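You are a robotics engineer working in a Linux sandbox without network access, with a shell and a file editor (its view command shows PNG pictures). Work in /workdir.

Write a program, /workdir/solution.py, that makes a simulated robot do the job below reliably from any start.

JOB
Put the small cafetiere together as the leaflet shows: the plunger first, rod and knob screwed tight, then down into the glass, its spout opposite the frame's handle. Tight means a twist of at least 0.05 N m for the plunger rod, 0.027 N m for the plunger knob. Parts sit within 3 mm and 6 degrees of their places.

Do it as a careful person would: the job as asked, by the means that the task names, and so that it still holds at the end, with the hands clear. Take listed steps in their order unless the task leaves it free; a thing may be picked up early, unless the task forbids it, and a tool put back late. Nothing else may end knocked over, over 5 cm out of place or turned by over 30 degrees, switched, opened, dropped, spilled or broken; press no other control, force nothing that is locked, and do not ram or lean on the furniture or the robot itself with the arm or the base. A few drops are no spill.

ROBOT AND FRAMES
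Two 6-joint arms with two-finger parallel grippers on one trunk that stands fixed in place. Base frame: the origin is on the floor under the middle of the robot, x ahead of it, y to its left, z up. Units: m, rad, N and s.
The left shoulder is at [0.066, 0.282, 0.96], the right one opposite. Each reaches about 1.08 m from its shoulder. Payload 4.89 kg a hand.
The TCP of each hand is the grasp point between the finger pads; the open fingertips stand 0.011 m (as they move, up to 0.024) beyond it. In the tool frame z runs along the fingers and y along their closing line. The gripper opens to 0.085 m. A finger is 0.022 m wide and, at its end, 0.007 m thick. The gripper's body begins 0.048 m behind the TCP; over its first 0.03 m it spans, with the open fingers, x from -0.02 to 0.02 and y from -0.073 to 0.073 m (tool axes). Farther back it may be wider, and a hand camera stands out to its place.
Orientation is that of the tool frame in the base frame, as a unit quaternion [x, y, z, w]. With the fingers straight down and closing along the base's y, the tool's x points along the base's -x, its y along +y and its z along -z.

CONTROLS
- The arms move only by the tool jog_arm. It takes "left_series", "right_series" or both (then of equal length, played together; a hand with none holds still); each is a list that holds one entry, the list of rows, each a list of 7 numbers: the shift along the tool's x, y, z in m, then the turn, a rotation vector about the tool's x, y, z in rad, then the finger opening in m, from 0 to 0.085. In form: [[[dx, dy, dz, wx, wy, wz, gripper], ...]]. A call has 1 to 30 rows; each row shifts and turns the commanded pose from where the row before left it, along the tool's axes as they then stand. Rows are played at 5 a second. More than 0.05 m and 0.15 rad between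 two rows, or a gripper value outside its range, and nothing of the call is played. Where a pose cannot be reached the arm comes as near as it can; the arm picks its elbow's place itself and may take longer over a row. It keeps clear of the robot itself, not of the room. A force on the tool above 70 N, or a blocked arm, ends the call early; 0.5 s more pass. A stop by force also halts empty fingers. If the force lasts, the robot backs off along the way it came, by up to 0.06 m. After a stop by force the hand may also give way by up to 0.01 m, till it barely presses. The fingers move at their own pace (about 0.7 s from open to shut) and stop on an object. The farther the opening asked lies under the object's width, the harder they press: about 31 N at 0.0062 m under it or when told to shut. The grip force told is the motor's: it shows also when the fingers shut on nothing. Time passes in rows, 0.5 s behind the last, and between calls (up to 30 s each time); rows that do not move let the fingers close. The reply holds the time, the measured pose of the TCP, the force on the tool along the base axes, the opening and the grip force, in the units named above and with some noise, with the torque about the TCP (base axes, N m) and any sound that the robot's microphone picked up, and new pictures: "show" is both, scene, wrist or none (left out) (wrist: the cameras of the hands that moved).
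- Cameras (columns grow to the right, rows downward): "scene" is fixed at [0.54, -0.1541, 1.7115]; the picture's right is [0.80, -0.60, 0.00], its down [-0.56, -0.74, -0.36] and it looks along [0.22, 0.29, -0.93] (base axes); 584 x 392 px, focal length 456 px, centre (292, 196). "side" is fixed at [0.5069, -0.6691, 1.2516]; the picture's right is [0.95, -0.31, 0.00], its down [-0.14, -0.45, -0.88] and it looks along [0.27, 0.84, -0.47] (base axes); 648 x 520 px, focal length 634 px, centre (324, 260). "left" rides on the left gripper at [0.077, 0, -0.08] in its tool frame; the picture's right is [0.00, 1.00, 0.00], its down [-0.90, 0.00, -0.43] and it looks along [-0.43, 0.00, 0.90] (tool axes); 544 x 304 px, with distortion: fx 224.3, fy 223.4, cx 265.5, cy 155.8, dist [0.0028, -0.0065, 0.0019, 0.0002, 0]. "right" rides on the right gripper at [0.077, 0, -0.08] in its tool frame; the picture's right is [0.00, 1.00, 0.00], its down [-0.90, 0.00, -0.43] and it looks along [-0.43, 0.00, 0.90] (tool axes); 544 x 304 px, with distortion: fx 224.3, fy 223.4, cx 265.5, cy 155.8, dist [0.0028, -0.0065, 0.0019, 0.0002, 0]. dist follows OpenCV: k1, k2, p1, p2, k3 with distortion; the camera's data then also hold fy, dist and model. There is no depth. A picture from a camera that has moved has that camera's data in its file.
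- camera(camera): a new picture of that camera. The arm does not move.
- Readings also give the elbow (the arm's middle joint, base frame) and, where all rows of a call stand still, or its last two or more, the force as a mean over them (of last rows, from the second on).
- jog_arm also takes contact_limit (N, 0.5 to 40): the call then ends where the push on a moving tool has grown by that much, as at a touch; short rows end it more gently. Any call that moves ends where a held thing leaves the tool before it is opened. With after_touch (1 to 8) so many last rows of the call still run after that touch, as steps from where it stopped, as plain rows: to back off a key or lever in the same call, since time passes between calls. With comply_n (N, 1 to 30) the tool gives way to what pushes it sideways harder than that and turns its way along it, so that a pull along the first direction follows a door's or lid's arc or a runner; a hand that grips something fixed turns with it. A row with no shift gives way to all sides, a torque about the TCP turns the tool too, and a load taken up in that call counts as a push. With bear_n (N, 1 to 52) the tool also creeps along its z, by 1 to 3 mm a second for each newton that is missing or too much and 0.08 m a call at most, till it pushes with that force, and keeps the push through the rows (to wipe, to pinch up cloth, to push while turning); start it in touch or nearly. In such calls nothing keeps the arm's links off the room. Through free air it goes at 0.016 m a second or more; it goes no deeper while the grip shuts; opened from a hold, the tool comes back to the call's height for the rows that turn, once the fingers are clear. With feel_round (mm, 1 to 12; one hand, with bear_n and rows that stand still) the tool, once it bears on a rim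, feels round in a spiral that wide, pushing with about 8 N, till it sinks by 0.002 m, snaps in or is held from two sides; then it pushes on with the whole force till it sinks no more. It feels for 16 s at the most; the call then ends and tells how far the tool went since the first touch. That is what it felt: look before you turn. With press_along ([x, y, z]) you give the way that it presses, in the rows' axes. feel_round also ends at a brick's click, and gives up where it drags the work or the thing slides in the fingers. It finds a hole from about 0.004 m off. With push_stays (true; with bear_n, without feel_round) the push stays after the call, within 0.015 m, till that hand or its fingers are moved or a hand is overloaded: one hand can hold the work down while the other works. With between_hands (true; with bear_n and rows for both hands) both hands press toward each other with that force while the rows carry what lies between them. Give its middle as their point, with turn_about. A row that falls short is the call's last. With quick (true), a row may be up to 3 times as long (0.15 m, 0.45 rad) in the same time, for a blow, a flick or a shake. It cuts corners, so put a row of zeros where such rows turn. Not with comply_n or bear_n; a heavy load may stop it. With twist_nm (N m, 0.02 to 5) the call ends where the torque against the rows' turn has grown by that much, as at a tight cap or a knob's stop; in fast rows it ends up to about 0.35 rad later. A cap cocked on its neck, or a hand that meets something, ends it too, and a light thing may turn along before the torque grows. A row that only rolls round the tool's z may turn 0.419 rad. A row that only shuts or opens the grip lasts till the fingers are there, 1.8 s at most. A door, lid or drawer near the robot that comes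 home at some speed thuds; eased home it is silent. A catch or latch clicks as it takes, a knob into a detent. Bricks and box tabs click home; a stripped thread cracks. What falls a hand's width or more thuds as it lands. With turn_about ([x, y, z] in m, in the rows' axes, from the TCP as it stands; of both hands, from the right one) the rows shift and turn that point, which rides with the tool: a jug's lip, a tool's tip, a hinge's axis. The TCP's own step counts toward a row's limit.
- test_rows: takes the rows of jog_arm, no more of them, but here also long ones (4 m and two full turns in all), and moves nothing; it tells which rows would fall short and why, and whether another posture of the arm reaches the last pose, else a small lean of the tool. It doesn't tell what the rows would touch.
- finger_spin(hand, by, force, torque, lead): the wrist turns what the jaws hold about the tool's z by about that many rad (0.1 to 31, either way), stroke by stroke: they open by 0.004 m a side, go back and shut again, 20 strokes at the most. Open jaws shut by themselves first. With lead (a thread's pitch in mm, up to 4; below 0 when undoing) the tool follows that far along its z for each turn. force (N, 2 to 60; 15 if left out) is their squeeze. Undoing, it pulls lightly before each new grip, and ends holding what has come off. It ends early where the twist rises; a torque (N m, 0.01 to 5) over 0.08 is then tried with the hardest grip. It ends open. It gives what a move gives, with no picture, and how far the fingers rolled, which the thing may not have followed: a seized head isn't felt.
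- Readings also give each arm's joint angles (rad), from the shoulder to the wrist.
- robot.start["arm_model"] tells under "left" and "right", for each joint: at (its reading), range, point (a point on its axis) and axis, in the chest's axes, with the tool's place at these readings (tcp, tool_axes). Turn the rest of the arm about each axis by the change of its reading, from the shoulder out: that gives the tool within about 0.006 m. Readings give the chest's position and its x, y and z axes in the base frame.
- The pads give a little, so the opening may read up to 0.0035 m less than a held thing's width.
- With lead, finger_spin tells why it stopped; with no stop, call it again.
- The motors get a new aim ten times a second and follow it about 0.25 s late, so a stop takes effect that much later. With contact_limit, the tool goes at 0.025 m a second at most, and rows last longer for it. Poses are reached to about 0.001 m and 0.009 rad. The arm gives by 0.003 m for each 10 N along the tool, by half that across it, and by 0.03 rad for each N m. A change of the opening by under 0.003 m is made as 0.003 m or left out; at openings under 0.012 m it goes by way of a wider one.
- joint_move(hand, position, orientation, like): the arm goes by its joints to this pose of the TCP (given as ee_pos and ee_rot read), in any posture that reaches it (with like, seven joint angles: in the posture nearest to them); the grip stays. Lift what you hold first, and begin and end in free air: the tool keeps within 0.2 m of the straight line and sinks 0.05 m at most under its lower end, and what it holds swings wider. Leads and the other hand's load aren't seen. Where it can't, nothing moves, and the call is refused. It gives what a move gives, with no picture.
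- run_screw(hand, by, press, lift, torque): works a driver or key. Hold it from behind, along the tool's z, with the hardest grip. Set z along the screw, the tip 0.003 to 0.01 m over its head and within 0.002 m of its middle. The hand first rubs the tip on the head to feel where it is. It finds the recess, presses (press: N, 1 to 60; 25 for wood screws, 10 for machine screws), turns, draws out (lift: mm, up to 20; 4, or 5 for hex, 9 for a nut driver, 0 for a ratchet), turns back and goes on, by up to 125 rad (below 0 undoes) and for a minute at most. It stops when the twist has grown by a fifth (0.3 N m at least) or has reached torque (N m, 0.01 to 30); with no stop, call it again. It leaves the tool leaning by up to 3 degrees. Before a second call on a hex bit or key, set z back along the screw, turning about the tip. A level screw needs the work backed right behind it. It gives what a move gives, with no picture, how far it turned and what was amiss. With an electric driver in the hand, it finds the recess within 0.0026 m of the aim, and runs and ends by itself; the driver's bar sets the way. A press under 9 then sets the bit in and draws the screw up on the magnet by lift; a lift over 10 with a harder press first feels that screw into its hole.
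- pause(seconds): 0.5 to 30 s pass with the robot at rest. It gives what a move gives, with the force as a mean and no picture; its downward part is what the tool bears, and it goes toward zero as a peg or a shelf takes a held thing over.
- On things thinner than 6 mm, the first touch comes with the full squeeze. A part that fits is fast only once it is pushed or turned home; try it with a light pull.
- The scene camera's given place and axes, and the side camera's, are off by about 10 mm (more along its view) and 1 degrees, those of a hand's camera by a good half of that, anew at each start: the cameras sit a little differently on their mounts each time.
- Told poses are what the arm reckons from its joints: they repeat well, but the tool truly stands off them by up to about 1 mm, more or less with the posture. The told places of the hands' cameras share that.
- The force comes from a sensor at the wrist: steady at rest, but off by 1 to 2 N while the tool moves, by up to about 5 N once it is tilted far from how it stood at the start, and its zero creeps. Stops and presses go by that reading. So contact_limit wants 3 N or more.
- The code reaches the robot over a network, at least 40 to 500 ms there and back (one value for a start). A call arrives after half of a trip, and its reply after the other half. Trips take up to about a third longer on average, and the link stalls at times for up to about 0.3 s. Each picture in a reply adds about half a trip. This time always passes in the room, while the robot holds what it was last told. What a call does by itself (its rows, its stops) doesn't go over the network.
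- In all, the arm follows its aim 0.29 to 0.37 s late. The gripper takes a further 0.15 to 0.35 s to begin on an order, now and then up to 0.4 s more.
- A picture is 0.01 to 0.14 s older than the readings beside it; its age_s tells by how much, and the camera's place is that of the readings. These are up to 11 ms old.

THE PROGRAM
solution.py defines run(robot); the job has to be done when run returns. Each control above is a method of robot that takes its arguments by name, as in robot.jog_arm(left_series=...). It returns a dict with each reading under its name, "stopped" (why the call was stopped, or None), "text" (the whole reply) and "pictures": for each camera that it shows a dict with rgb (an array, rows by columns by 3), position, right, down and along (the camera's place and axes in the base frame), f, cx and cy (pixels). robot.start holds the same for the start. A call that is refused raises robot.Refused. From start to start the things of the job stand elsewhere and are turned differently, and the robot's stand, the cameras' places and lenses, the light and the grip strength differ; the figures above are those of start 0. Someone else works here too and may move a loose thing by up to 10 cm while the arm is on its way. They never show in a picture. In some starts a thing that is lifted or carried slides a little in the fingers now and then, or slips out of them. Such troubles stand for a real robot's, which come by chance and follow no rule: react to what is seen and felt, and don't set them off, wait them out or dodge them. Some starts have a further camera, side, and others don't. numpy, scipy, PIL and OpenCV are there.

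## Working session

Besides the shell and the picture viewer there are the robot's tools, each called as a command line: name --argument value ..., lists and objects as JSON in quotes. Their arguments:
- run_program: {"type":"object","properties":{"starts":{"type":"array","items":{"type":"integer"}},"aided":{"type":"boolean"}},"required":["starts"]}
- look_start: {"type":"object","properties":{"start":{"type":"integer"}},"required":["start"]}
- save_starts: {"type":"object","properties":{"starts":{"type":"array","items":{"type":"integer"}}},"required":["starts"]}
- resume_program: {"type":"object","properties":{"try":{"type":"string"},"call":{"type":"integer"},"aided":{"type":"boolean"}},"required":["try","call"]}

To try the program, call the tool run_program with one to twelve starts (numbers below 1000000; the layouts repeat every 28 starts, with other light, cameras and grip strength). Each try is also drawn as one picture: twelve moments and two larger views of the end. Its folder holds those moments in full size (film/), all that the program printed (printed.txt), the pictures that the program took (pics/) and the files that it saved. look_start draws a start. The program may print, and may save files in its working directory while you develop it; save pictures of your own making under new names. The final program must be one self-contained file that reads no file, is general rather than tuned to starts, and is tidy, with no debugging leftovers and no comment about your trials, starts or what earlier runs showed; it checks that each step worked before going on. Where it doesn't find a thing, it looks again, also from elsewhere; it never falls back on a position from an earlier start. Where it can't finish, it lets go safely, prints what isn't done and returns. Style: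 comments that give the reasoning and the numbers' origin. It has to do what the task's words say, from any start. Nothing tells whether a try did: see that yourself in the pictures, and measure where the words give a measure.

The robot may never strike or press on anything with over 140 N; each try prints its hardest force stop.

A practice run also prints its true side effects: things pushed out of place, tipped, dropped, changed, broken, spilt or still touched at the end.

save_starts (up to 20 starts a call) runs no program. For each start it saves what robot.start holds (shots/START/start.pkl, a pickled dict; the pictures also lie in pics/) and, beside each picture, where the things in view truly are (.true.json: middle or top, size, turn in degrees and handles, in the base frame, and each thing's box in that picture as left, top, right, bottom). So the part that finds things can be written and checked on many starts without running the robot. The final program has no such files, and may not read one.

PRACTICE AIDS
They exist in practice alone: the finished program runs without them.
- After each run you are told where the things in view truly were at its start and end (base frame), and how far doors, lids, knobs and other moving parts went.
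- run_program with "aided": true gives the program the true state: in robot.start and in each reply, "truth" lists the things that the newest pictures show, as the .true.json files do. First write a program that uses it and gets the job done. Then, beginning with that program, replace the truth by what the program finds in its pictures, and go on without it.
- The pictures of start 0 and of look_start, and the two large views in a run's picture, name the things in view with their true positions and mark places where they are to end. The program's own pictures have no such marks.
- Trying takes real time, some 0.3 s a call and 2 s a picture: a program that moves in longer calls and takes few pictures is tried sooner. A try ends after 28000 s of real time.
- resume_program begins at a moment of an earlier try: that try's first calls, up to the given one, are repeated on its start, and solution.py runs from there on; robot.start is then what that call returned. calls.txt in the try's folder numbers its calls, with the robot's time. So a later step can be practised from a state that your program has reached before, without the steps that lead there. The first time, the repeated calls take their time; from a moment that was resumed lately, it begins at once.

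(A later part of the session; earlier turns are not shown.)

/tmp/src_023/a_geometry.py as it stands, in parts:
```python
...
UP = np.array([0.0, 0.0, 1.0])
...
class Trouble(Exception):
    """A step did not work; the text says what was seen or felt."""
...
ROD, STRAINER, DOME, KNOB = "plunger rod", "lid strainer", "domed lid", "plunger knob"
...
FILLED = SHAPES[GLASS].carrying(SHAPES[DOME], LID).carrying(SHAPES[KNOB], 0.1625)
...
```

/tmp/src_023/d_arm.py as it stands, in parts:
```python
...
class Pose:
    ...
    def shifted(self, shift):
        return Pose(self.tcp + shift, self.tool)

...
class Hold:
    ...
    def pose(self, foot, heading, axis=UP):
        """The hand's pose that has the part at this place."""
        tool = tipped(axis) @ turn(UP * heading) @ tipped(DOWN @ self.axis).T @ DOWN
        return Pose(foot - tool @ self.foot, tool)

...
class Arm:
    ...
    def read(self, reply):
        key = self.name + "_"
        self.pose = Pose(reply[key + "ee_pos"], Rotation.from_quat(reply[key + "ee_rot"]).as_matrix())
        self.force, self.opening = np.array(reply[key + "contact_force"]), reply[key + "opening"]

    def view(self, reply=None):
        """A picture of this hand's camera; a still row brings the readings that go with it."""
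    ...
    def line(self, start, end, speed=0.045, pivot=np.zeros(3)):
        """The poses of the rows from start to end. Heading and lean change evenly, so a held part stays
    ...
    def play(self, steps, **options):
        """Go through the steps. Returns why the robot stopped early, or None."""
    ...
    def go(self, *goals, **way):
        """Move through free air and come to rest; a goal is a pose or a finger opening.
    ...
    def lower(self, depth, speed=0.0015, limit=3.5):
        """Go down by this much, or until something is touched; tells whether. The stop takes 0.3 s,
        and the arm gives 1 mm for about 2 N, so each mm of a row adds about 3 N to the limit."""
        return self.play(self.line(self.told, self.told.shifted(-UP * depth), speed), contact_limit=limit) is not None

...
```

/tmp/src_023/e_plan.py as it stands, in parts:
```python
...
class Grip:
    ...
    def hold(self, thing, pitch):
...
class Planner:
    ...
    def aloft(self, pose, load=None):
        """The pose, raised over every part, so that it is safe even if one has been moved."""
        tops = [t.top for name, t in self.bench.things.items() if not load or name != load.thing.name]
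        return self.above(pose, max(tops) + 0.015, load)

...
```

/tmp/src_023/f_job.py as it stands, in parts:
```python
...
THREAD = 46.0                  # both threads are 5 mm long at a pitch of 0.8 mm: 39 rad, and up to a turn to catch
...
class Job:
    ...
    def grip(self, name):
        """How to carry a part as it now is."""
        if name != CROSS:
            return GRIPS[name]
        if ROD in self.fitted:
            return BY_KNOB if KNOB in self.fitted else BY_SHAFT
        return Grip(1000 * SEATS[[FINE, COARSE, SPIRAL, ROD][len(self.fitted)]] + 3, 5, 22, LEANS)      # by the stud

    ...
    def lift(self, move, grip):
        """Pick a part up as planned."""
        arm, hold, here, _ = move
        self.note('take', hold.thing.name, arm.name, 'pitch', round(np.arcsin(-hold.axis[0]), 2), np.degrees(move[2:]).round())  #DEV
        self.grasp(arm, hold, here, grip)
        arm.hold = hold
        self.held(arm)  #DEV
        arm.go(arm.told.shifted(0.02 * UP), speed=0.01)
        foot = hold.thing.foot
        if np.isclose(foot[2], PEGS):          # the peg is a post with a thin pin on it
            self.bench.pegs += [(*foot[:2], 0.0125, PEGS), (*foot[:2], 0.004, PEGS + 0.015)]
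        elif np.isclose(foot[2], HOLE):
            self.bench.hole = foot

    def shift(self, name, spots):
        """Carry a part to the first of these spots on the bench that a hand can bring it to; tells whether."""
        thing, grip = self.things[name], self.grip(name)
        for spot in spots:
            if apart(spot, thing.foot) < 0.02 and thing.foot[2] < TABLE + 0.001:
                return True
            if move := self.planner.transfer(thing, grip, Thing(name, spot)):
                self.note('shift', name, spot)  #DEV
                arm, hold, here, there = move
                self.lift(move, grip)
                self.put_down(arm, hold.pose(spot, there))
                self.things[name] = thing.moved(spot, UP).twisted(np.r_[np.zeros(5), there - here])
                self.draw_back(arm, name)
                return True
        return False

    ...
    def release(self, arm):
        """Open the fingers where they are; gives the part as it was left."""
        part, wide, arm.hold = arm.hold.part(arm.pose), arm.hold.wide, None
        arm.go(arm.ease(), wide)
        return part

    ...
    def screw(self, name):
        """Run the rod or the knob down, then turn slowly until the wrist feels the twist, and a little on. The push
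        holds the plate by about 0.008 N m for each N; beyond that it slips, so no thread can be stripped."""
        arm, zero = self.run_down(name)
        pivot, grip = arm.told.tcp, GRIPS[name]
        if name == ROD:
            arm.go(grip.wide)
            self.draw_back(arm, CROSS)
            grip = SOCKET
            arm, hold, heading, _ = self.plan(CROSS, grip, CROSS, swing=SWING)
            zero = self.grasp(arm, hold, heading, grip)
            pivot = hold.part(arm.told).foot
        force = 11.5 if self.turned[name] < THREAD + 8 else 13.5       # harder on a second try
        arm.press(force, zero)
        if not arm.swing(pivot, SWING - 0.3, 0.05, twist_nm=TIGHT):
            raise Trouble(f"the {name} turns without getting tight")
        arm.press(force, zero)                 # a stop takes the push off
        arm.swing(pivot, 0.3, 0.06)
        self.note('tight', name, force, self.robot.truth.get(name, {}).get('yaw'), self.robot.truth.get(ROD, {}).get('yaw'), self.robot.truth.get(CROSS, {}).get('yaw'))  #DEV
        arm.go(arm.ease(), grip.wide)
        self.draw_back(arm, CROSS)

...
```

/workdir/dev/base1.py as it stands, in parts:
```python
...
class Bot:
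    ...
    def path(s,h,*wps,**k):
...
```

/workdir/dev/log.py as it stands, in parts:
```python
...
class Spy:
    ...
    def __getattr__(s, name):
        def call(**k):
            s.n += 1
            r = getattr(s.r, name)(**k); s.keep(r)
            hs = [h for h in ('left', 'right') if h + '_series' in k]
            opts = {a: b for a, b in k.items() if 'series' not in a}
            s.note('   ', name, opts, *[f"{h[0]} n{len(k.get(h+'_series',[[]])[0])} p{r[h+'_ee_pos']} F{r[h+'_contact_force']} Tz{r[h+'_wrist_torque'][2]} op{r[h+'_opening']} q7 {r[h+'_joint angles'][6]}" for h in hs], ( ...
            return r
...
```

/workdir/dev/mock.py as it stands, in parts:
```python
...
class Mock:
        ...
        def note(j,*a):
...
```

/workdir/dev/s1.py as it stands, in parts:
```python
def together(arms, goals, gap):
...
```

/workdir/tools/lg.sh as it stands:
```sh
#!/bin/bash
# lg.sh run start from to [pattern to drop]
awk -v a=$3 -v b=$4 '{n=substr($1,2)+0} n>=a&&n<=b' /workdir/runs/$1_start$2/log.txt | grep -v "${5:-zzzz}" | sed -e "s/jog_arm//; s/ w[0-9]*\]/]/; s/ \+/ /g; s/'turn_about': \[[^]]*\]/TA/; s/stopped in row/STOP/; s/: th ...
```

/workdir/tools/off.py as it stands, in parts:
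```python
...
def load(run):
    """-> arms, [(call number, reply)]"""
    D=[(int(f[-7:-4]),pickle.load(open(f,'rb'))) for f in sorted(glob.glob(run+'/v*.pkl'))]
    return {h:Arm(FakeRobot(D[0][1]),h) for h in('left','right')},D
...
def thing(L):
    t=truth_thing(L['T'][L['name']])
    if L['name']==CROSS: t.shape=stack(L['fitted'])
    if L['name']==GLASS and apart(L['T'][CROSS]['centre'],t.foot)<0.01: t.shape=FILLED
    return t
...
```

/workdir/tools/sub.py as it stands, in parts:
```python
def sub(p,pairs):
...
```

```bash
cd /workdir; cat > dev/z2.py <<'E'
import re,glob,numpy as np
out=[]
for f in sorted(glob.glob('runs/0[12]*_start*/log.txt')):
    if f[5:8]<'019': continue
    L=open(f).read().splitlines()
    for i,l in enumerate(L):
        if 'STEP lower the plunger' in l:
            rows=L[i:i+60]
            k=[j for j,x in enumerate(rows) if 'held err' in x]
            if not k: continue
            k=k[0]
            calls=[(j,x) for j,x in enumerate(rows) if 'jog_arm' in x]
            pre=[x for j,x in calls if j<k][-3:]; post=[x for j,x in calls if j>k][:1]
            def g(x):
                m=re.search(r'p\[.*?, .*?, (.*?)\] F\[.*?, .*?, (.*?)\] Tz\S+ op(\S+)',x); return float(m[2])
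            out.append(round(g(post[0])-g(pre[0]),1))
print(out, np.median(out))
E
python dev/z2.py; cat src/a_geometry.py | sed -n 1,140p
```

```text
[-1.9, -2.0, -1.6, -1.5, -1.5, -2.8, -2.7, -2.1, -2.0, -2.6, -2.6, -2.2, -2.7, -1.3, -1.6, -2.4, -2.2, -2.4, -1.2, -2.8, -1.4, -2.5, -2.6, -2.0, -2.0, -2.7, -2.9, -2.4, -3.1, -2.2, -2.0, -2.5, -2.0, -1.6, -1.8, -2.2, -2.5, -2.2, -1.5, -2.5, -1.9, -2.2, -2.2, -2.3, -1.9, -2.8] -2.2
"""Put the small cafetiere together as its leaflet shows.

The leaflet's order: cross plate, fine filter, coarse filter, spiral plate, rod
(screwed tight), lid strainer, domed lid, knob (screwed tight); the plunger down
into the glass; the glass into the frame, its spout opposite the handle.

Only the two hand cameras are used. Every part is a solid of revolution, so one
routine finds them all: it draws the part's outline into the pictures and slides
it onto the edges there. Lengths are in m, angles in rad, forces in N.
"""
import copy
import functools
import itertools

import cv2
import numpy as np
from scipy import ndimage
from scipy.spatial.transform import Rotation

UP = np.array([0.0, 0.0, 1.0])
TABLE = 0.740                  # height of the bench top
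BOARD = TABLE + 0.018          # the drying rack's board
PEGS = TABLE + 0.028           # underside of a disc on one of the rack's pegs
HOLE = TABLE + 0.004           # foot of the rod in its hole in the board


class Trouble(Exception):
    """A step did not work; the text says what was seen or felt."""


def turn(vector):
    return Rotation.from_rotvec(vector).as_matrix()


def rotvec(matrix):
    return Rotation.from_matrix(matrix).as_rotvec()


def wrap(angle):
    return (angle + np.pi) % (2 * np.pi) - np.pi


def unit(vector):
    return vector / np.linalg.norm(vector, axis=-1, keepdims=True)


def tipped(axis):
    """The shortest rotation that takes the vertical to this axis."""
    side = np.cross(UP, axis)
    return turn(side / max(np.linalg.norm(side), 1e-9) * np.arccos(np.clip(axis[2], -1, 1)))


def level(point, z):
    return np.array([point[0], point[1], z])


def apart(a, b):
    """Distance between two points as seen from above."""
    return float(np.hypot(a[0] - b[0], a[1] - b[1]))


# ---------------------------------------------------------------- the parts

class Shape:
    """A solid of revolution, given in mm as measured in close-up pictures.

    profile: (radius, height) from the foot to the top. rings: further circles
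    that show from above. hollow: one sees through it, so nothing is hidden.
    """

    def __init__(self, profile, rings=(), hollow=False):
        self.profile = np.array([(0, profile[0][1]), *profile, (0, profile[-1][1])]) / 1000
        self.rings = np.array(rings).reshape(-1, 2) / 1000
        self.hollow = hollow
        self.radius, self.height = self.profile.max(axis=0)

    def outline(self, eye, step):
        """Points and tangents of the edges that show from eye (all in the part's frame)."""
        far, bearing = np.hypot(eye[0], eye[1]), np.arctan2(eye[1], eye[0])
        points, tangents = [], []

        def circle(r, z):
            a = np.linspace(0, 2 * np.pi, max(12, int(2 * np.pi * r / step)), endpoint=False)
            c, s = np.cos(a + bearing), np.sin(a + bearing)
            return np.cos(a), np.c_[r * c, r * s, z + 0 * a], np.c_[-s, c, 0 * a]

        for before, (r, z), after in zip(self.profile, self.profile[1:], self.profile[2:]):
            low, high = unit((r, z) - before), unit(after - (r, z))
            cos, p, t = circle(r, z)
            faces = [d[1] * (far * cos - r) - d[0] * (eye[2] - z) > 0 for d in (low, high)]
            sharp, ridge = low @ high < 0.7, low[0] * high[1] - low[1] * high[0] > 0
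            # A circle shows where it is the silhouette, or a sharp corner between two faces in view.
            keep = (ridge & (faces[0] ^ faces[1])) | (sharp & (faces[0] & faces[1] | self.hollow))
            points.append(p[keep]), tangents.append(t[keep])
        for r, z in self.rings:
            _, p, t = circle(r, z)
            points.append(p), tangents.append(t)
        # Where the line of sight grazes a cylinder or cone, its side shows as a straight edge. That tells
        # nothing about the distance, so close up it gets few points, lest it outvote the circles.
        for (r0, z0), (r1, z1) in zip(self.profile, self.profile[1:]):
            count = round(np.hypot(r1 - r0, z1 - z0) / max(step, 0.005))
            cos = (r0 + (r1 - r0) * (eye[2] - z0) / (z1 - z0)) / max(far, 1e-6) if z1 > z0 else 2
            if count and abs(cos) < 1:
                for a in bearing + np.arccos(cos) * np.array([1, -1]):
                    ends = np.array([[r * np.cos(a), r * np.sin(a), z] for r, z in ((r0, z0), (r1, z1))])
                    along = ends[1] - ends[0]
                    points.append(ends[0] + (np.arange(count)[:, None] + 0.5) / count * along)
                    tangents.append(np.tile(unit(along), (count, 1)))
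        points, tangents = np.vstack(points), np.vstack(tangents)
        if self.hollow:
            return points, tangents
        rays = points[:, None] + unit(eye - points)[:, None] * np.geomspace(0.001, 0.06, 14)[:, None]
        wall = np.interp(rays[..., 2], self.profile[:, 1], self.profile[:, 0], left=0, right=0)
        seen = (np.hypot(rays[..., 0], rays[..., 1]) > wall - 0.0004).all(axis=1)
        return points[seen], tangents[seen]

    def carrying(self, part, z):
        """The shape of this one with a part slid onto it, the part's foot at height z."""
        own = self.profile[1:-1]
        cuts = [(np.interp(h, own[:, 1], own[:, 0]), h) for h in (z - 1e-5, z + part.height + 1e-5)]
        above = [cuts[1], *own[own[:, 1] > cuts[1][1]]] if cuts[1][1] < self.height else []
        profile = [*own[own[:, 1] < cuts[0][1]], cuts[0], *(part.profile[1:-1] + (0, z)), *above]
        return Shape(np.array(profile) * 1000, np.vstack([self.rings, part.rings + (0, z)]) * 1000)

    def skin(self):
        """Points on the surface, for clearance checks and for masking it in a picture."""
        length = np.r_[0, np.cumsum(np.linalg.norm(np.diff(self.profile, axis=0), axis=1))]
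        at = np.union1d(length, np.arange(0, length[-1], 0.01))
        r, z = (np.r_[np.interp(at, length, column), ring][:, None] for column, ring in zip(self.profile.T, self.rings.T))
        a = np.linspace(0, 2 * np.pi, 20, endpoint=False)
        return np.stack([r * np.cos(a), r * np.sin(a), z + 0 * a], -1).reshape(-1, 3)


CROSS, FINE, COARSE, SPIRAL = "cross plate", "fine filter", "coarse filter", "spiral plate"
ROD, STRAINER, DOME, KNOB = "plunger rod", "lid strainer", "domed lid", "plunger knob"
GLASS, FRAME = "cafetiere glass", "cafetiere frame"
DISCS = (FINE, COARSE, SPIRAL)
SHAPES = {
    CROSS: Shape([(29.5, 0), (29.5, 6), (2.5, 6), (2.5, 27)], rings=[(26, 6)]),
    FINE: Shape([(29.5, 0), (29.5, 3)]),
```

```bash
cd /workdir; cat > dev/z3.py <<'E'
import re,glob,sys
for f in sorted(glob.glob('runs/02[23]_start*/log.txt')):
    L=open(f).read().splitlines()
    for i,l in enumerate(L):
        if 'twist_nm' in l:
            def g(x):
                m=re.search(r'([lr]) n(\d+) p\[(.*?), (.*?), (.*?)\] F\[(.*?), (.*?), (.*?)\] Tz(\S+) op(\S+)',x); return m and (m[1],int(m[2]),float(m[5]),float(m[8]),float(m[9]),float(m[10]))
            prev=[g(x) for x in L[i-14:i] if g(x)]
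            cur=g(l)
            if cur[5]>0.02: continue
            k=[j for j,p in enumerate(prev) if p[5]>0.02][-1]
            z=prev[k][3]
            m=re.search(r'row (\d+)',l)
            nxt=[x for x in L[i:i+8] if 'tight' in x][0]
            print(f[5:-8],cur[0],'op',cur[5],'push',[round(p[3]-z,1) for p in prev[k+1:]],'dz',round((cur[2]-prev[k][2])*1e3,1),'->',round(cur[3]-z,1),'Tz',prev[k][4],prev[-1][4],cur[4],'row',m and m[1],'|',nxt.split(']')[1].replace('plunger ','')[:50])
E
python dev/z3.py
```

```text
022_start140 l op 0.0123 push [0.1, 6.1, 8.3, 10.5] dz -0.1 -> 1.4 Tz -0.03 -0.03 0.0 row 3 |  tight rod 10.5 -25.0 -25.0 -94.0
022_start141 l op 0.0129 push [-0.2, 5.4, 9.3, 8.9, 9.1, 10.9] dz -1.0 -> 0.9 Tz 0.09 0.09 0.07 row 9 |  tight rod 10.5 -93.0 -93.0 57.0
022_start142 l op 0.0128 push [-0.1, 5.3, 7.5, 9.1, 9.0, 10.0] dz -1.6 -> 6.4 Tz 0.08 0.06 0.05 row None |  TROUBLE the rod turns without getting tightTraceback (most recent call last):
  File "/workdir/dev/z3.py", line 14, in <module>
    nxt=[x for x in L[i:i+8] if 'tight' in x][0]
        ~~~~~~~~~~~~~~~~~~~~~~~~~~~~~~~~~~~~~^^^
IndexError: list index out of range
```

```bash
cd /workdir; sed -i "s/nxt=\[x for x in L\[i:i+8\] if 'tight' in x\]\[0\]/nxt=([x for x in L[i:i+16] if 'tight' in x]+[']'])[0]/; s/L\[i-14:i\]/L[i-20:i]/" dev/z3.py; python dev/z3.py; n=$(grep -m1 "without getting" runs/023_start157/log.txt | sed 's/^\[\([0-9]*\).*/\1/'); W=170 tools/lg.sh 023 157 $((n-28)) $((n+1)) "look\|neigh"
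```

```text
022_start140 l op 0.0123 push [0.1, 6.1, 8.3, 10.5] dz -0.1 -> 1.4 Tz -0.03 -0.03 0.0 row 3 |  tight rod 10.5 -25.0 -25.0 -94.0
022_start141 l op 0.0129 push [-0.2, 5.4, 9.3, 8.9, 9.1, 10.9] dz -1.0 -> 0.9 Tz 0.09 0.09 0.07 row 9 |  tight rod 10.5 -93.0 -93.0 57.0
022_start142 l op 0.0128 push [-0.1, 5.3, 7.5, 9.1, 9.0, 10.0] dz -1.6 -> 6.4 Tz 0.08 0.06 0.05 row None |  TROUBLE the rod turns without getting tight
022_start142 l op 0.0124 push [0.2, 5.4, 9.1, 10.9, 11.0, 12.3] dz 0.0 -> 1.0 Tz 0.01 0.03 -0.02 row 2 |  tight rod 12.5 -88.0 -88.0 64.0
022_start143 r op 0.0125 push [0.0, 5.6, 7.6, 9.2, 9.1, 10.9] dz -0.2 -> 0.8 Tz 0.03 0.03 0.08 row 3 |  tight rod 10.5 59.0 59.0 93.0
022_start144 r op 0.013 push [1.0, 5.8, 7.8, 9.7, 9.5, 9.6] dz -0.1 -> -0.2 Tz -0.13 -0.14 -0.11 row 3 |  tight rod 10.5 -175.0 -175.0 87.0
022_start145 l op 0.0128 push [0.2, 5.7, 8.0, 9.9] dz -0.1 -> 0.0 Tz -0.07 -0.09 -0.11 row 3 |  tight rod 10.5 -24.0 -24.0 144.0
022_start146 l op 0.0125 push [0.3, 6.4, 8.5, 8.3, 10.5] dz 0.0 -> 1.1 Tz 0.07 0.05 0.07 row 2 |  tight rod 10.5 160.0 160.0 -74.0
022_start147 r op 0.0129 push [0.2, 5.4, 7.4, 8.9, 8.9, 10.3] dz -0.2 -> 1.1 Tz -0.07 -0.08 -0.12 row 3 |  tight rod 10.5 163.0 163.0 0.0
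022_start148 r op 0.0128 push [0.6, 6.0, 7.8, 9.7, 9.9] dz 0.1 -> 1.2 Tz -0.03 -0.03 0.0 row 2 |  tight rod 10.5 -16.0 -16.0 -23.0
022_start149 r op 0.013 push [0.1, 5.7, 7.2, 9.0, 10.7] dz -0.9 -> 0.3 Tz 0.23 0.26 0.15 row 8 |  tight rod 10.5 34.0 34.0 -144.0
022_start150 r op 0.0128 push [-0.1, 4.0, 7.8, 9.6, 9.4, 10.9] dz -0.2 -> -0.1 Tz -0.11 -0.13 -0.09 row 4 |  tight rod 10.5 -26.0 -26.0 -65.0
022_start151 l op 0.0127 push [-0.2, 6.0, 8.0, 10.4] dz 0.0 -> 1.7 Tz -0.06 -0.05 -0.09 row 2 |  tight rod 10.5 -53.0 -53.0 4.0
023_start152 l op 0.0128 push [-0.3, 5.7, 7.3, 9.3, 11.2] dz -0.3 -> 0.9 Tz -0.01 0.02 0.03 row 3 |  tight rod 11.5 33.0 33.0 154.0
023_start153 l op 0.0125 push [0.3, 5.5, 7.3, 8.9, 10.3, 12.1] dz 0.0 -> 1.3 Tz -0.11 -0.09 -0.22 row 2 |  tight rod 11.5 -1.0 -1.0 91.0
023_start154 r op 0.0125 push [0.7, 5.9, 7.5, 9.2, 11.0] dz -0.4 -> 0.1 Tz 0.09 0.06 0.14 row 2 |  tight rod 11.5 -78.0 -78.0 11.0
023_start155 l op 0.0128 push [0.1, 5.8, 9.3, 9.5, 11.2] dz -0.8 -> 2.6 Tz -0.01 -0.01 -0.01 row 5 |  tight rod 11.5 12.0 12.0 92.0
023_start156 l op 0.0127 push [0.0, 6.1, 8.3, 10.2, 12.4] dz -2.1 -> 6.7 Tz 0.02 0.04 0.0 row None |  TROUBLE the rod turns without getting tight
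023_start156 l op 0.0124 push [0.5, 5.9, 9.7, 11.5, 13.9] dz -2.3 -> 0.0 Tz -0.02 -0.03 -0.02 row 7 |  tight rod 13.5 158.0 158.0 70.0
023_start157 l op 0.0128 push [0.0, 6.3, 8.5, 10.2, 12.0] dz -2.1 -> 6.3 Tz 0.07 0.08 -0.02 row None |  TROUBLE the rod turns without getting tight
023_start157 l op 0.0128 push [-0.1, 3.9, 9.9, 12.3, 12.0, 13.0] dz -3.2 -> 7.3 Tz 0.07 0.09 0.12 row None |  TROUBLE the rod turns without getting tight
023_start157 r op 0.0128 push [0.3, 5.3, 8.6, 11.9, 11.7, 13.6] dz -3.1 -> 0.7 Tz -0.08 -0.08 0.02 row 8 |  tight rod 13.5 10.0 10.0 -132.0
023_start158 r op 0.0128 push [0.1, 5.4, 8.7, 11.9, 11.9, 11.7] dz -0.1 -> -0.2 Tz 0.17 0.17 0.15 row 2 |  tight rod 13.5 64.0 64.0 167.0
023_start159 l op 0.0128 push [0.5, 6.2, 8.1, 9.8, 12.3] dz -0.1 -> 0.6 Tz 0.19 0.19 0.12 row 2 |  tight rod 11.5 35.0 35.0 123.0
023_start160 l op 0.0127 push [-0.1, 5.4, 8.9, 10.5, 10.6, 10.5] dz -2.2 -> 0.6 Tz 0.02 0.0 -0.04 row 8 |  tight rod 11.5 -83.0 -83.0 -92.0
023_start161 l op 0.0129 push [-0.1, 6.2, 10.0, 10.0, 9.9, 11.5] dz -1.9 -> 0.5 Tz -0.12 -0.12 -0.12 row 7 |  tight rod 11.5 13.0 13.0 -154.0
023_start162 l op 0.0129 push [0.1, 6.6, 8.6, 10.3, 10.3, 11.9] dz -0.5 -> 9.0 Tz 0.01 0.0 -0.01 row None |  TROUBLE the rod turns without getting tight
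023_start162 r op 0.0129 push [0.4, 5.5, 9.1, 10.9, 12.5, 14.2] dz -0.3 -> 0.3 Tz -0.11 -0.11 -0.17 row 4 |  tight rod 13.5 34.0 34.0 91.0
023_start163 l op 0.0128 push [0.0, 5.6, 7.6, 11.0] dz -0.6 -> 0.7 Tz -0.07 -0.02 -0.06 row 3 |  tight rod 11.5 80.0 80.0 28.0
[131 t284] l n16 p[0.6905, 0.1682, 0.8876] F[-0.1, 0.1, 6.3] Tz0.01 op0.006 
[131 t284] stroke 18.0 z 0.8876 F 5.7 [0.69, 0.168, 0.835] 164.0 -48.0
[132 t289] l n18 p[0.6901, 0.1682, 0.8882] F[0.3, 0.0, 0.2] Tz0.0 op0.006 
[133 t294] l n16 p[0.6904, 0.1684, 0.8874] F[-0.1, -0.4, 6.7] Tz-0.01 op0.006 
[133 t294] stroke 23.8 z 0.8874 F 6.1 [0.69, 0.168, 0.834] -166.0 -49.0
[134 t300] l n18 p[0.6899, 0.1681, 0.8878] F[0.5, -0.4, 0.9] Tz-0.01 op0.006 
[135 t303] l n16 p[0.6903, 0.1684, 0.8869] F[0.0, -0.7, 6.4] Tz0.01 op0.006 
[135 t303] stroke 29.6 z 0.8869 F 5.8 [0.69, 0.168, 0.833] -136.0 -49.0
[136 t309] l n18 p[0.6901, 0.1685, 0.8875] F[0.2, -0.6, 0.6] Tz-0.01 op0.006 
[137 t313] l n16 p[0.6906, 0.1683, 0.8863] F[-0.7, 0.4, 6.8] Tz0.01 op0.006 
[137 t313] stroke 35.4 z 0.8863 F 6.2 [0.691, 0.168, 0.833] -106.0 -49.0
[138 t318] l n18 p[0.6899, 0.1684, 0.8864] F[0.4, -0.1, 0.0] Tz0.0 op0.006 
[139 t322] l n16 p[0.6907, 0.1682, 0.8849] F[0.3, -0.5, 4.4] Tz0.03 op0.006 
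[139 t322] stroke 41.2 z 0.8849 F 3.8 [0.691, 0.168, 0.832] 0.0 -165.0
[140 t328] l n18 p[0.6904, 0.1684, 0.8852] F[0.3, -0.3, 0.3] Tz-0.01 op0.006 
[141 t332] l n16 p[0.6902, 0.1683, 0.8831] F[-0.2, 0.0, 5.1] Tz0.04 op0.006 
[141 t332] stroke 47.0 z 0.8831 F 4.5 [0.691, 0.168, 0.832] 141.0 -23.0
[142 t336] l n11 p[0.6901, 0.1685, 0.8832] F[-0.1, 0.0, -0.3] Tz0.0 op0.006 
[143 t338] l n1 p[0.6901, 0.1685, 0.8832] F[0.1, -0.4, 0.3] Tz-0.01 op0.03 
[144 t340] l n6 p[0.6901, 0.1686, 0.9606] F[0.2, 0.1, -0.1] Tz-0.01 op0.03 
[145 t341] PIC l n1 p[0.6901, 0.1686, 0.9605] F[0.2, -0.4, -0.2] Tz-0.02 op0.03 
[146 t343] l n8 p[0.6516, 0.1584, 0.9478] F[1.5, 0.7, 0.9] Tz0.0 op0.0268 
[147 t344] PIC l n1 p[0.6518, 0.1584, 0.948] F[1.2, 0.4, 1.0] Tz0.02 op0.0268 
[148 t346] l n4 p[0.6519, 0.1583, 0.947] F[0.5, 0.7, 1.4] Tz-0.03 op0.0268 
[149 t347] PIC l n1 p[0.6519, 0.1583, 0.947] F[0.3, 0.4, 1.1] Tz-0.01 op0.0268 
[150 t348] l n3 p[0.6803, 0.1663, 0.9468] F[0.6, 0.0, 0.7] Tz0.04 op0.0268 
[151 t355] {CL: 7} l n30 p[0.681, 0.1663, 0.8015] F[0.6, 0.2, 1.2] Tz0.03 op0.0268 
[152 t356] {CL: 7} l n2 p[0.681, 0.1662, 0.7917] F[0.8, -0.4, 1.1] Tz0.08 op0.0268 
[153 t357] l n2 p[0.68, 0.1656, 0.7884] F[0.6, -0.3, 1.4] Tz0.07 op0.0268 
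[154 t359] l n1 p[0.68, 0.1656, 0.7884] F[0.5, 0.0, 1.4] Tz0.04 op0.0128 
[155 t360] l n3 p[0.68, 0.1655, 0.7883] F[0.0, 0.2, 7.7] Tz0.07 op0.0128 
[156 t361] l n3 p[0.6801, 0.1654, 0.7882] F[-0.1, 0.5, 9.9] Tz0.05 op0.0128 
[157 t363] l n3 p[0.6802, 0.1653, 0.7882] F[0.1, 0.5, 11.6] Tz0.08 op0.0128 
[158 t364] l n3 p[0.6803, 0.1652, 0.7882] F[-0.4, 0.8, 13.4] Tz0.08 op0.0128 
[159 t367] {TA, 'twist_nm': 0.06} l n9 p[0.6801, 0.1702, 0.7863] F[1.1, -0.6, 7.7] Tz-0.02 op0.0128 
[159 t367] drift [-0. 4.6 3.6] [ 0.286 -0.005 0.349]
[159 t367] TROUBLE the rod turns without getting tight
[160 t368] l n3 p[0.6802, 0.1704, 0.7864] F[1.6, 0.2, 1.0] Tz-0.04 op0.0252 
```

```bash
cd /workdir; cat > dev/z4.py <<'E'
import re,glob,sys,pickle,os,numpy as np
def yaws(d,n,step):
    fs=sorted(int(os.path.basename(p)[1:4]) for p in glob.glob(d+'/v*.pkl'))
    out={}
    for k in ([k for k in fs if k<n][::-1] if step<0 else [k for k in fs if k>n])[:3]:
        r=pickle.load(open(f'{d}/v{k:03d}.pkl','rb'))
        for t in r.get('truth') or []:
            if t['name'] in('plunger rod','cross plate','spiral plate'): out.setdefault(t['name'][:3],t['yaw'])
        out.setdefault('g',max(r.get('left_grasp_force',0),r.get('right_grasp_force',0)))
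    return out
for f in sorted(glob.glob('runs/02[23]_start*/log.txt')):
    L=open(f).read().splitlines(); d=os.path.dirname(f)
    G={}
    for p in glob.glob(d+'/v*.pkl')[:0]: pass
    for i,l in enumerate(L):
        if 'twist_nm' in l:
            m=re.search(r'([lr]) n(\d+) p\[(.*?), (.*?), (.*?)\] F\[(.*?), (.*?), (.*?)\] Tz(\S+) op(\S+)',l)
            if float(m[10])>0.02: continue
            n=int(l[1:].split()[0]); a,b=yaws(d,n,-1),yaws(d,n,1)
            w=lambda x:(x+180)%360-180
            hk=[int(x[1:].split()[0]) for x in L if 'held err' in x][4]
            r=pickle.load(open(f'{d}/v{hk:03d}.pkl','rb'))
            row=re.search(r'row (\d+)',l)
            print(f[5:-8],m[1],'op',m[10],'grip',max(r['left_grasp_force'],r['right_grasp_force']),'row',row and row[1],{k:w(b[k]-a[k]) for k in ('plu','cro','spi') if k in a and k in b})
E
python dev/z4.py
```

```text
022_start140 l op 0.0123 grip 34.9 row 3 {'plu': -21.0, 'cro': -15.0, 'spi': -15.0}
022_start141 l op 0.0129 grip 39.8 row 9 {'plu': -21.0, 'cro': -16.0, 'spi': -16.0}
022_start142 l op 0.0128 grip 25.8 row None {'plu': -7.0, 'cro': -7.0, 'spi': -6.0}
022_start142 l op 0.0124 grip 25.8 row 2 {'plu': -16.0, 'cro': -9.0, 'spi': -9.0}
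022_start143 r op 0.0125 grip 30.4 row 3 {'plu': -7.0, 'cro': -5.0, 'spi': -5.0}
022_start144 r op 0.013 grip 20.8 row 3 {'plu': -13.0, 'cro': -29.0, 'spi': -17.0}
022_start145 l op 0.0128 grip 20.2 row 3 {'plu': -14.0, 'cro': -7.0, 'spi': -7.0}
022_start146 l op 0.0125 grip 39.5 row 2 {'plu': -18.0, 'cro': -13.0, 'spi': -13.0}
022_start147 r op 0.0129 grip 24.3 row 3 {'plu': -20.0, 'cro': -15.0, 'spi': -15.0}
022_start148 r op 0.0128 grip 26.3 row 2 {'plu': -17.0, 'cro': -12.0, 'spi': -13.0}
022_start149 r op 0.013 grip 22.4 row 8 {'plu': -21.0, 'cro': -11.0, 'spi': -12.0}
022_start150 r op 0.0128 grip 29.8 row 4 {'plu': -12.0, 'cro': -8.0, 'spi': -8.0}
022_start151 l op 0.0127 grip 42.4 row 2 {'plu': -17.0, 'cro': -16.0, 'spi': -16.0}
023_start152 l op 0.0128 grip 27.3 row 3 {'plu': -16.0, 'cro': -10.0, 'spi': -10.0}
023_start153 l op 0.0125 grip 36.8 row 2 {'plu': -18.0, 'cro': -13.0, 'spi': -13.0}
023_start154 r op 0.0125 grip 43.3 row 2 {'plu': -18.0, 'cro': -14.0, 'spi': -15.0}
023_start155 l op 0.0128 grip 31.2 row 5 {'plu': -15.0, 'cro': -10.0, 'spi': -10.0}
023_start156 l op 0.0127 grip 22.6 row None {'plu': -4.0, 'cro': -3.0, 'spi': -3.0}
023_start156 l op 0.0124 grip 22.6 row 7 {'plu': -9.0, 'cro': -2.0, 'spi': -2.0}
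023_start157 l op 0.0128 grip 19.8 row None {'plu': -4.0, 'cro': -2.0, 'spi': -1.0}
023_start157 l op 0.0128 grip 19.8 row None {'plu': -5.0, 'cro': -2.0, 'spi': -1.0}
023_start157 r op 0.0128 grip 19.8 row 8 {'plu': -13.0, 'cro': 1.0, 'spi': 1.0}
023_start158 r op 0.0128 grip 33.4 row 2 {'plu': -16.0, 'cro': -10.0, 'spi': -10.0}
023_start159 l op 0.0128 grip 32.5 row 2 {'plu': -17.0, 'cro': -13.0, 'spi': -14.0}
023_start160 l op 0.0127 grip 20.5 row 8 {'plu': -14.0, 'cro': -1.0, 'spi': -1.0}
023_start161 l op 0.0129 grip 21.2 row 7 {'plu': -15.0, 'cro': -5.0, 'spi': -6.0}
023_start162 l op 0.0129 grip 40.0 row None {'plu': -19.0, 'cro': -13.0, 'spi': -5.0}
023_start162 r op 0.0129 grip 40.0 row 4 {'plu': -14.0, 'cro': -5.0, 'spi': -5.0}
023_start163 l op 0.0128 grip 18.6 row 3 {'plu': -4.0, 'cro': 0.0, 'spi': 0.0}
```

```bash
cd /workdir; cat > dev/z5.py <<'E'
import re,glob,sys,pickle,os,numpy as np
for f in sorted(glob.glob('runs/02[23]_start*/log.txt')):
    L=open(f).read().splitlines(); d=os.path.dirname(f); o=[]
    for i,x in enumerate(L):
        if 'held err' in x:
            hk=int(x[1:].split()[0]); r=pickle.load(open(f'{d}/v{hk:03d}.pkl','rb')); h=list(r['pictures'])[0]
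            o.append('%s%.0f:%.0f'%(h[0],r[h+'_opening']*1e3,r[h+'_grasp_force']))
    print(f[5:-8],*o[:12])
E
python dev/z5.py
```

```text
022_start140 l4:34 r59:36 r59:36 l59:36 r6:35 r20:36 r22:37 l25:37 l24:37 l68:36
022_start141 r4:38 r59:25 r59:25 r59:24 r6:40 r19:42 r22:42 r25:42 l24:42 l68:32
022_start142 r4:24 r57:16 r57:21 r57:20 r6:26 r20:27 r22:27 l25:27 l24:27 l68:26 l68:26
022_start143 l4:28 l59:19 r59:18 r57:18 r6:30 r18:32 r22:32 l25:31 l24:31 l68:26
022_start144 l4:19 r57:21 r57:22 l59:21 r6:21 r6:20 r19:22 r22:22 l24:22 l25:21 r24:21 l68:21
022_start145 l4:39 l59:29 l57:20 l57:20 r57:20 r6:40 r19:42 r24:42 l24:42 l24:42 l24:43 l68:41
022_start146 r59:24 r59:24 r57:19 r6:38 r19:40 l24:39 l25:40 l24:40 l68:31
022_start147 r59:25 r57:19 r59:24 r6:23 r19:24 r22:25 l25:25 l25:25 l68:24
022_start148 l4:24 l59:28 r59:28 r59:27 r6:26 r20:28 r23:28 r24:27 l25:28 l67:27
022_start149 l4:21 r59:18 r57:18 r57:18 r6:22 r19:24 r24:23 l24:23 l25:24 l68:19
022_start150 l4:29 l58:19 r58:18 r58:19 r6:30 l19:32 r23:32 l25:32 l24:32 l68:25
022_start151 r4:40 r57:19 r59:26 r57:18 r6:42 r19:44 r24:44 l25:44 l24:44 l68:30
023_start152 l4:26 r59:17 r59:17 r57:17 r6:27 l20:28 r24:29 r24:29 l24:28 l68:22
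023_start153 l4:36 r59:38 r58:32 l58:29 r6:37 l18:39 l22:39 l25:38 l24:38 l68:38 l67:38
023_start154 l4:42 l58:26 l58:26 l58:26 r6:43 r20:44 r23:45 l25:45 l25:45 l68:35
023_start155 l4:30 r59:19 r59:20 r57:19 r6:31 r18:33 r24:32 l24:33 l24:33 r68:26
023_start156 r59:17 r58:18 r59:18 r6:21 l19:23 r24:23 r25:22 l25:23 l68:18
023_start157 r4:18 r59:21 r58:20 r59:20 r6:20 r20:21 r24:20 r24:21 r25:21 l25:21 l68:21
023_start158 r4:32 r58:21 r58:21 r58:21 r6:33 l20:36 l22:36 l24:36 l25:36 l68:35
023_start159 r4:30 r59:34 r59:33 r57:20 r6:32 r20:34 r24:34 r24:34 l25:34 l68:34
023_start160 r58:21 r58:20 r58:20 r6:19 l20:20 r22:20 l24:21 l25:21 l67:20
023_start161 r58:21 r58:22 l58:21 r6:20 l18:21 r24:22 l24:22 l24:22 l68:22
023_start162 l4:38 l59:24 r59:24 r57:20 r6:40 r20:41 r22:42 l25:42 l25:42 l67:33
023_start163 r4:22 r59:19 r59:19 r57:20 r57:19 r6:23 l20:25 l22:25 l24:25 l24:25 l68:19
```

```bash
cd /workdir
grep -h -o "{'[a-z_]*sound[^}]*}" runs/02[023]*/log.txt | sort | uniq -c | head; cat > /tmp/p.py <<'E'
exec(open('tools/sub.py').read())
sub('src/d_arm.py',[("""        self.force, self.opening = np.array(reply[key + "contact_force"]), reply[key + "opening"]
""","""        self.force, self.opening = np.array(reply[key + "contact_force"]), reply[key + "opening"]
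        self.squeeze = reply[key + "grasp_force"]
""")])
sub('src/f_job.py',[("""        arm.go(arm.told.shifted(0.02 * UP), speed=0.01)
        foot = hold.thing.foot
""","""        arm.go(arm.told.shifted(0.02 * UP), speed=0.01)
        if hold.thing.shape is FILLED and not self.framed:
            self.hoist(arm)
        foot = hold.thing.foot
"""),
("""    def shift(self, name, spots):
""","""    def hoist(self, arm):
        \"\"\"Raise the filled glass over the other parts. If it slips, the lid, which is over a millimetre wider, catches
        in the pads and draws the plunger up. That must go straight back: carried aside, it would jam in the mouth.\"\"\"
        stopped = arm.play(arm.line(arm.told, self.planner.aloft(arm.told, arm.hold)) + [arm.gap])
        if stopped or not -0.002 < arm.opening - arm.hold.width < 0.0007:
            arm.lower(arm.pose.tcp[2] - arm.hold.origin.tcp[2], speed=0.005, limit=5)
            self.release(arm)
            raise Trouble("the glass slipped out of the fingers")

    def shift(self, name, spots):
"""),
("""        force = 11.5 if self.turned[name] < THREAD + 8 else 13.5       # harder on a second try
""","""        # The pads hold 0.65 of the squeeze, for push and twist together. On the thin socket
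        # half of that must be left for the twist. A second try pushes a little harder.
        force = min((0.46 if name == ROD else 0.56) * arm.squeeze + 1.5 * (self.turned[name] > THREAD + 8), 13.5)
""")])
E
python /tmp/p.py; grep -n "opening\|grasp" dev/mock.py | head -20; sed -i "s/Tz{r\[h+'_wrist_torque'\]\[2\]} op{r\[h+'_opening'\]} q7/Tz{r[h+'_wrist_torque'][2]} op{r[h+'_opening']} g{r[h+'_grasp_force']:.0f} q7/" dev/log.py; cat tools/build.py; cat dev/mock.py | head -90
```

```text
20:                s.r[h+'_opening']=max(w[6],s.width.get(h,0))
59:        def grasp(j,arm,hold,heading,grip):
60:            rb.width[arm.name]=grip.width; rb.shut=False; return Job.grasp(j,arm,hold,heading,grip)
import glob,sys
mode=sys.argv[1] if len(sys.argv)>1 else 'dev'
s=''.join(open(f).read() for f in sorted(glob.glob('/workdir/src/[a-y]_*.py')))
if mode=='final': s=''.join(l for l in s.splitlines(True) if not l.rstrip().endswith('#DEV'))
else: s+=open('/workdir/dev/log.py').read()+''.join(open(f).read() for f in sys.argv[2:])
open('/workdir/solution.py','w').write(s); compile(s,'solution.py','exec'); print(mode,s.count('\n'),'lines')
exec(open('/workdir/tools/off.py').read())
import traceback,os
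class Refused(Exception): pass
class Mock:
    Refused=Refused
    def __init__(s,d):
        s.start=d; s.r=dict(d); s.t=0; s.n=0; s.width={}; s.strokes=0; s.truth={}; s.bad=0; s.pics=0
        s.P={h:Pose(d[h+'_ee_pos'],Rotation.from_quat(d[h+'_ee_rot']).as_matrix()) for h in('left','right')}
    def jog_arm(s,show=None,contact_limit=None,twist_nm=None,turn_about=None,**k):
        stop=None; s.n+=1; s.pics+=bool(show)
        for key,(rows,) in k.items():
            h=key[:-7]; P=s.P[h]; assert 0<len(rows)<=30,len(rows)
            if twist_nm:
                s.strokes+=1
                if turn_about is not None or s.strokes%7==0: rows=rows[:len(rows)//2]; stop='twist'
            for w in rows:
                w=np.array(w); assert np.linalg.norm(w[:3])<=.05 and (np.linalg.norm(w[3:6])<=.15 or not w[:5].any() and abs(w[5])<=.419) and 0<=w[6]<=.085,w
                a=np.array(turn_about if turn_about is not None else (0,0,0.)); R=P.tool@turn(w[3:6]); P=Pose(P.world(a+w[:3])-R@a,R)
                if not s.arms[h].reaches(P): s.bad+=1; s.where=(h,P.tcp,s.step[:12],round(np.linalg.norm(s.arms[h].posture(P)[3][4]-s.arms[h].base),3),[f.name for f in traceback.extract_stack()][-6:-2])
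                s.r[h+'_opening']=max(w[6],s.width.get(h,0))
                if w[6]>s.width.get(h,0)+.0085 and s.shut: s.width[h]=0
                s.shut=w[6]<s.width.get(h,0)
            s.P[h]=P; s.r[h+'_ee_pos']=P.tcp; s.r[h+'_ee_rot']=Rotation.from_matrix(P.tool).as_quat(); s.r[h+'_contact_force']=[0,0,0]
        s.t+=.2*len(rows)+.8; return dict(s.r,stopped=stop)
def shove(j,rng,out):
    b=j.bench
    for _ in range(200):
        n=rng.choice([n for n in b.things if n not in (FINE,COARSE,SPIRAL,ROD)]); t=b.things[n]; a=rng.uniform(0,7)
        g=t.moved(level(t.foot,TABLE)+rng.uniform(.04,.1)*np.array([np.cos(a),np.sin(a),0]),UP)
        if all((b.clearance(np.array([[x,y,TABLE+.001]]),[n])>r+.004).all() and x-r>b.front for x,y,r,_ in g.columns()) and min(apart(g.foot,a.base) for a in j.arms)<.93:
            b.things[n]=g; out.append(f'@{n[-5:]}{g.foot[:2]}'); return
def one(s):
    seed,s=divmod(s,1000); rng=np.random.default_rng(seed*1000+s); when=rng.choice(12,3) if seed else []; count=[0]
    d=pickle.load(open(f'shots/{s}/start.pkl' if s<28 else sorted(glob.glob(f'runs/*_start{s}/v000.pkl'))[-1],'rb')); rb=Mock(d); rb.shut=False; out=[]; rb.step=''
    class J(Job):
        def note(j,*a):
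            if a[0]=='STEP':
                rb.step=a[1]
                for _ in range(list(when).count(count[0])): shove(j,rng,out)
                count[0]+=1
            if a[0]=='take': out.append(f'{a[1].split()[0][:3]}{a[1].split()[1][:2]}:{a[2][0]}{a[4]:g}')
            if a[0]=='shift': out.append(f'SHIFT({a[1]} {apart(a[2],j.things[a[1]].foot):.2f})')
            if a[0]=='TROUBLE': out.append(f'!!{rb.step}: {a[1]}'); os.environ.get('TB') and traceback.print_exc(); raise KeyError
            if a[0]=='low': out.append(a[1])
        def err(j,t): return 0
        def extra(j,t): return False
        def inhand(j,a): pass
        def sits(j,*a): return True
        def held(j,a): pass
        def bearings(j): pass
        def look_round(j,*a): pass
        def survey(j):
            j.tour((0,0)); j.bench=pickle.load(open(f'/tmp/bench_{s}.pkl','rb')); j.planner=Planner(j.arms,j.bench)
        def measure(j,name,views,spread):
            sh=max(v.outline(j.things[name])[3] for v in views)
            if sh<.45: j.note('low',f'<{name[-5:]} {sh:.1f} {spread}>')
            if spread==0.02 and name in (GLASS,FRAME) and len(views)==2: j.note('low','<2 views>')
        def peck(j,arm,heading,meeting,depth,spacing=0.001,threaded=False): return Job.peck(j,arm,heading,meeting,depth,spacing)
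        def grasp(j,arm,hold,heading,grip):
            rb.width[arm.name]=grip.width; rb.shut=False; return Job.grasp(j,arm,hold,heading,grip)
    globals().update(with_handle=lambda f,v:f,handle_bearing=lambda *a:None,spout_bearing=lambda g,v:g.bearing if in_front(v,g,g.bearing) else out.append('<nospout>'))
    job=J(rb); rb.arms={a.name:a for a in job.arms}; t0=time.time()
    Arm.press=lambda *a:None; J.sink=lambda j,a,f:Job.sink(j,a,f)+.004
    try: job.work()
    except KeyError: pass
    except Exception: out.append(traceback.format_exc()[-700:])
    if seed: out=[o for o in out if ':l' not in o[:8] and ':r' not in o[:8] and o[0]!='<']
    if seed and not any(o[0]!='@' and 'SHIFT(cross' not in o for o in out) and not rb.bad: return
    print(seed*1000+s,f't{rb.t:.0f} n{rb.n} p{rb.pics} cpu{time.time()-t0:.0f}',*( [f'UNREACH{rb.bad}',rb.where] if rb.bad else []),*out,flush=True)
if __name__=='__main__':
    from multiprocessing import Pool
    Pool(2).map(one,[int(a) for a in sys.argv[1:]] if sys.argv[1]!='seeds' else [1000*k+s for k in range(*map(int,sys.argv[2:])) for s in {int(f[11:-4])%28:int(f[11:-4]) for f in sorted(glob.glob('/tmp/bench_*.pkl'),key=lambda f:int(f[11:-4]))}.values()],1)
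```

```bash
cd /workdir; python - <<'E'
import pickle
r=pickle.load(open('runs/023_start160/v341.pkl','rb')); print([k for k in r]); print(r['text'][:900])
E
cat > dev/emu.py <<'E'

# ---- development only: let the glass slide through the pads once, to exercise the recovery
_hoist = Job.hoist
def _emu(self, arm):
    if not getattr(self, 'emu', 0):
        self.emu = 1
        k = int(self.robot.start['pictures']['left']['rgb'].sum()) % 6
        rise, gap = [(0, 0.0695), (0.01, 0.0695), (0.02, 0.069), (0.04, 0.0695), (0.015, 0.069), (0, None)][k]
        self.note('EMU', rise, gap)
        if gap:
            keep = arm.gap
            arm.play(arm.line(arm.told, arm.told.shifted(rise * UP)) + [gap, gap, gap, keep, keep, keep])
    _hoist(self, arm)
Job.hoist = _emu
E
python - <<'E'
s=open('/workdir/dev/log.py').read()
s=s.replace("{a: b for a, b in r.items() if 'sound' in a} or '')","*[x for x in r.get('text', '').splitlines() if any(w in x for w in ('sound', 'thud', 'crack', 'click', 'heard'))][:2])")
open('/workdir/dev/log.py','w').write(s)
E
OMP_NUM_THREADS=1 python dev/mock.py 0 1 13 24 | cut -c1-400; OMP_NUM_THREADS=1 python dev/u8.py 2>&1 | tail -5; python tools/build.py dev dev/emu.py; rm -rf /tmp/src_024; cp -r src /tmp/src_024
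```

```text
['stopped', 'text', 'time', 'left_ee_pos', 'left_ee_rot', 'left_contact_force', 'left_mean force', 'left_wrist_torque', 'left_opening', 'left_grasp_force', 'left_joint angles', 'left_elbow', 'right_ee_pos', 'right_ee_rot', 'right_contact_force', 'right_mean force', 'right_wrist_torque', 'right_opening', 'right_grasp_force', 'right_joint angles', 'right_elbow', "left joints allow a turn about the tool's z of", 'chest position', 'chest axes', 'truth', 'pictures']
time: 759.9
left_ee_pos: [0.7086, 0.3131, 0.8453]
left_ee_rot: [0.229, 0.858, -0.119, 0.444]
left_contact_force: [1.2, -0.6, 0.9]
left_mean force: [1.23, -0.6, 0.96]
left_wrist_torque: [0.09, 0.13, 0.01]
left_opening: 0.0671
left_grasp_force: 20.4
left_joint angles: [-0.267, 0.688, 0.0, 2.15, 3.62, 0.955, -0.524]
left_elbow: [0.3219, 0.484, 1.2891]
right_ee_pos: [0.4297, -0.4599, 1.08]
right_ee_rot: [0.0, 1.0, -0.001, 0.002]
right_contact_force: [-0.3, 0.1, 0.3]
right_mean force: [-0.21, 0.21, 0.53]
right_wrist_torque: [0.0, -0.05, -0.01]
right_opening: 0.0424
right_grasp_force: 0.0
right_joint angles: [-0.476, -0.346, 0.0, 2.014, 1.672, 1.571, -0.476]
right_elbow: [-0.0649, -0.3479, 1.3599]
left joints allow a turn about the tool's z of: [2.443, -3.491]
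chest position: [-0.0003, 0.0001, 0.96]
chest axes: [[1.0, 0.0, 0.0], [0.0, 1.0, 0.0], [0.0, 0.0, 1.0]]
0 t653 n301 p66 cpu9 SHIFT(cross plate 0.08) cropl:l-0 finfi:r-0 coafi:r-0 spipl:l-0 pluro:r0.18 lidst:r0.55 domli:r0.55 plukn:l-0 cropl:l-0.3 <nospout> cafgl:l0.95
1 t646 n298 p66 cpu11 SHIFT(cross plate 0.24) cropl:r-0.75 finfi:r-0 coafi:r0.2 spipl:r-0 pluro:r0.18 lidst:r0.55 domli:r0.55 plukn:r-0.75 cropl:l-0.3 cafgl:l0.8 <frame 0.0 0.02> <frame 0.1 0.003>
13 t690 n317 p70 cpu11 SHIFT(cross plate 0.18) cropl:l-0.55 finfi:r-0 coafi:r-0 spipl:l-0 pluro:r0.35 lidst:l0.55 domli:l-0.95 plukn:l-0 cropl:l-0 cafgl:l0.8 cafgl:l0.95 <nospout>
24 t660 n301 p66 cpu9 SHIFT(cross plate 0.16) cropl:l-0 finfi:r0.2 coafi:r0.2 spipl:r0.2 pluro:r0.55 lidst:l0.55 domli:l0.55 plukn:l-0 cropl:l-0.75 <glass 0.4 0.02> <nospout> cafgl:r0.95
    exec(open('/workdir/solution.py').read()); warnings.simplefilter('ignore',ResourceWarning)
ResourceWarning: unclosed file <_io.TextIOWrapper name='/workdir/solution.py' mode='r' encoding='UTF-8'>
-1.5393478273860035
-1.5495266092254427
False
dev 1880 lines
```

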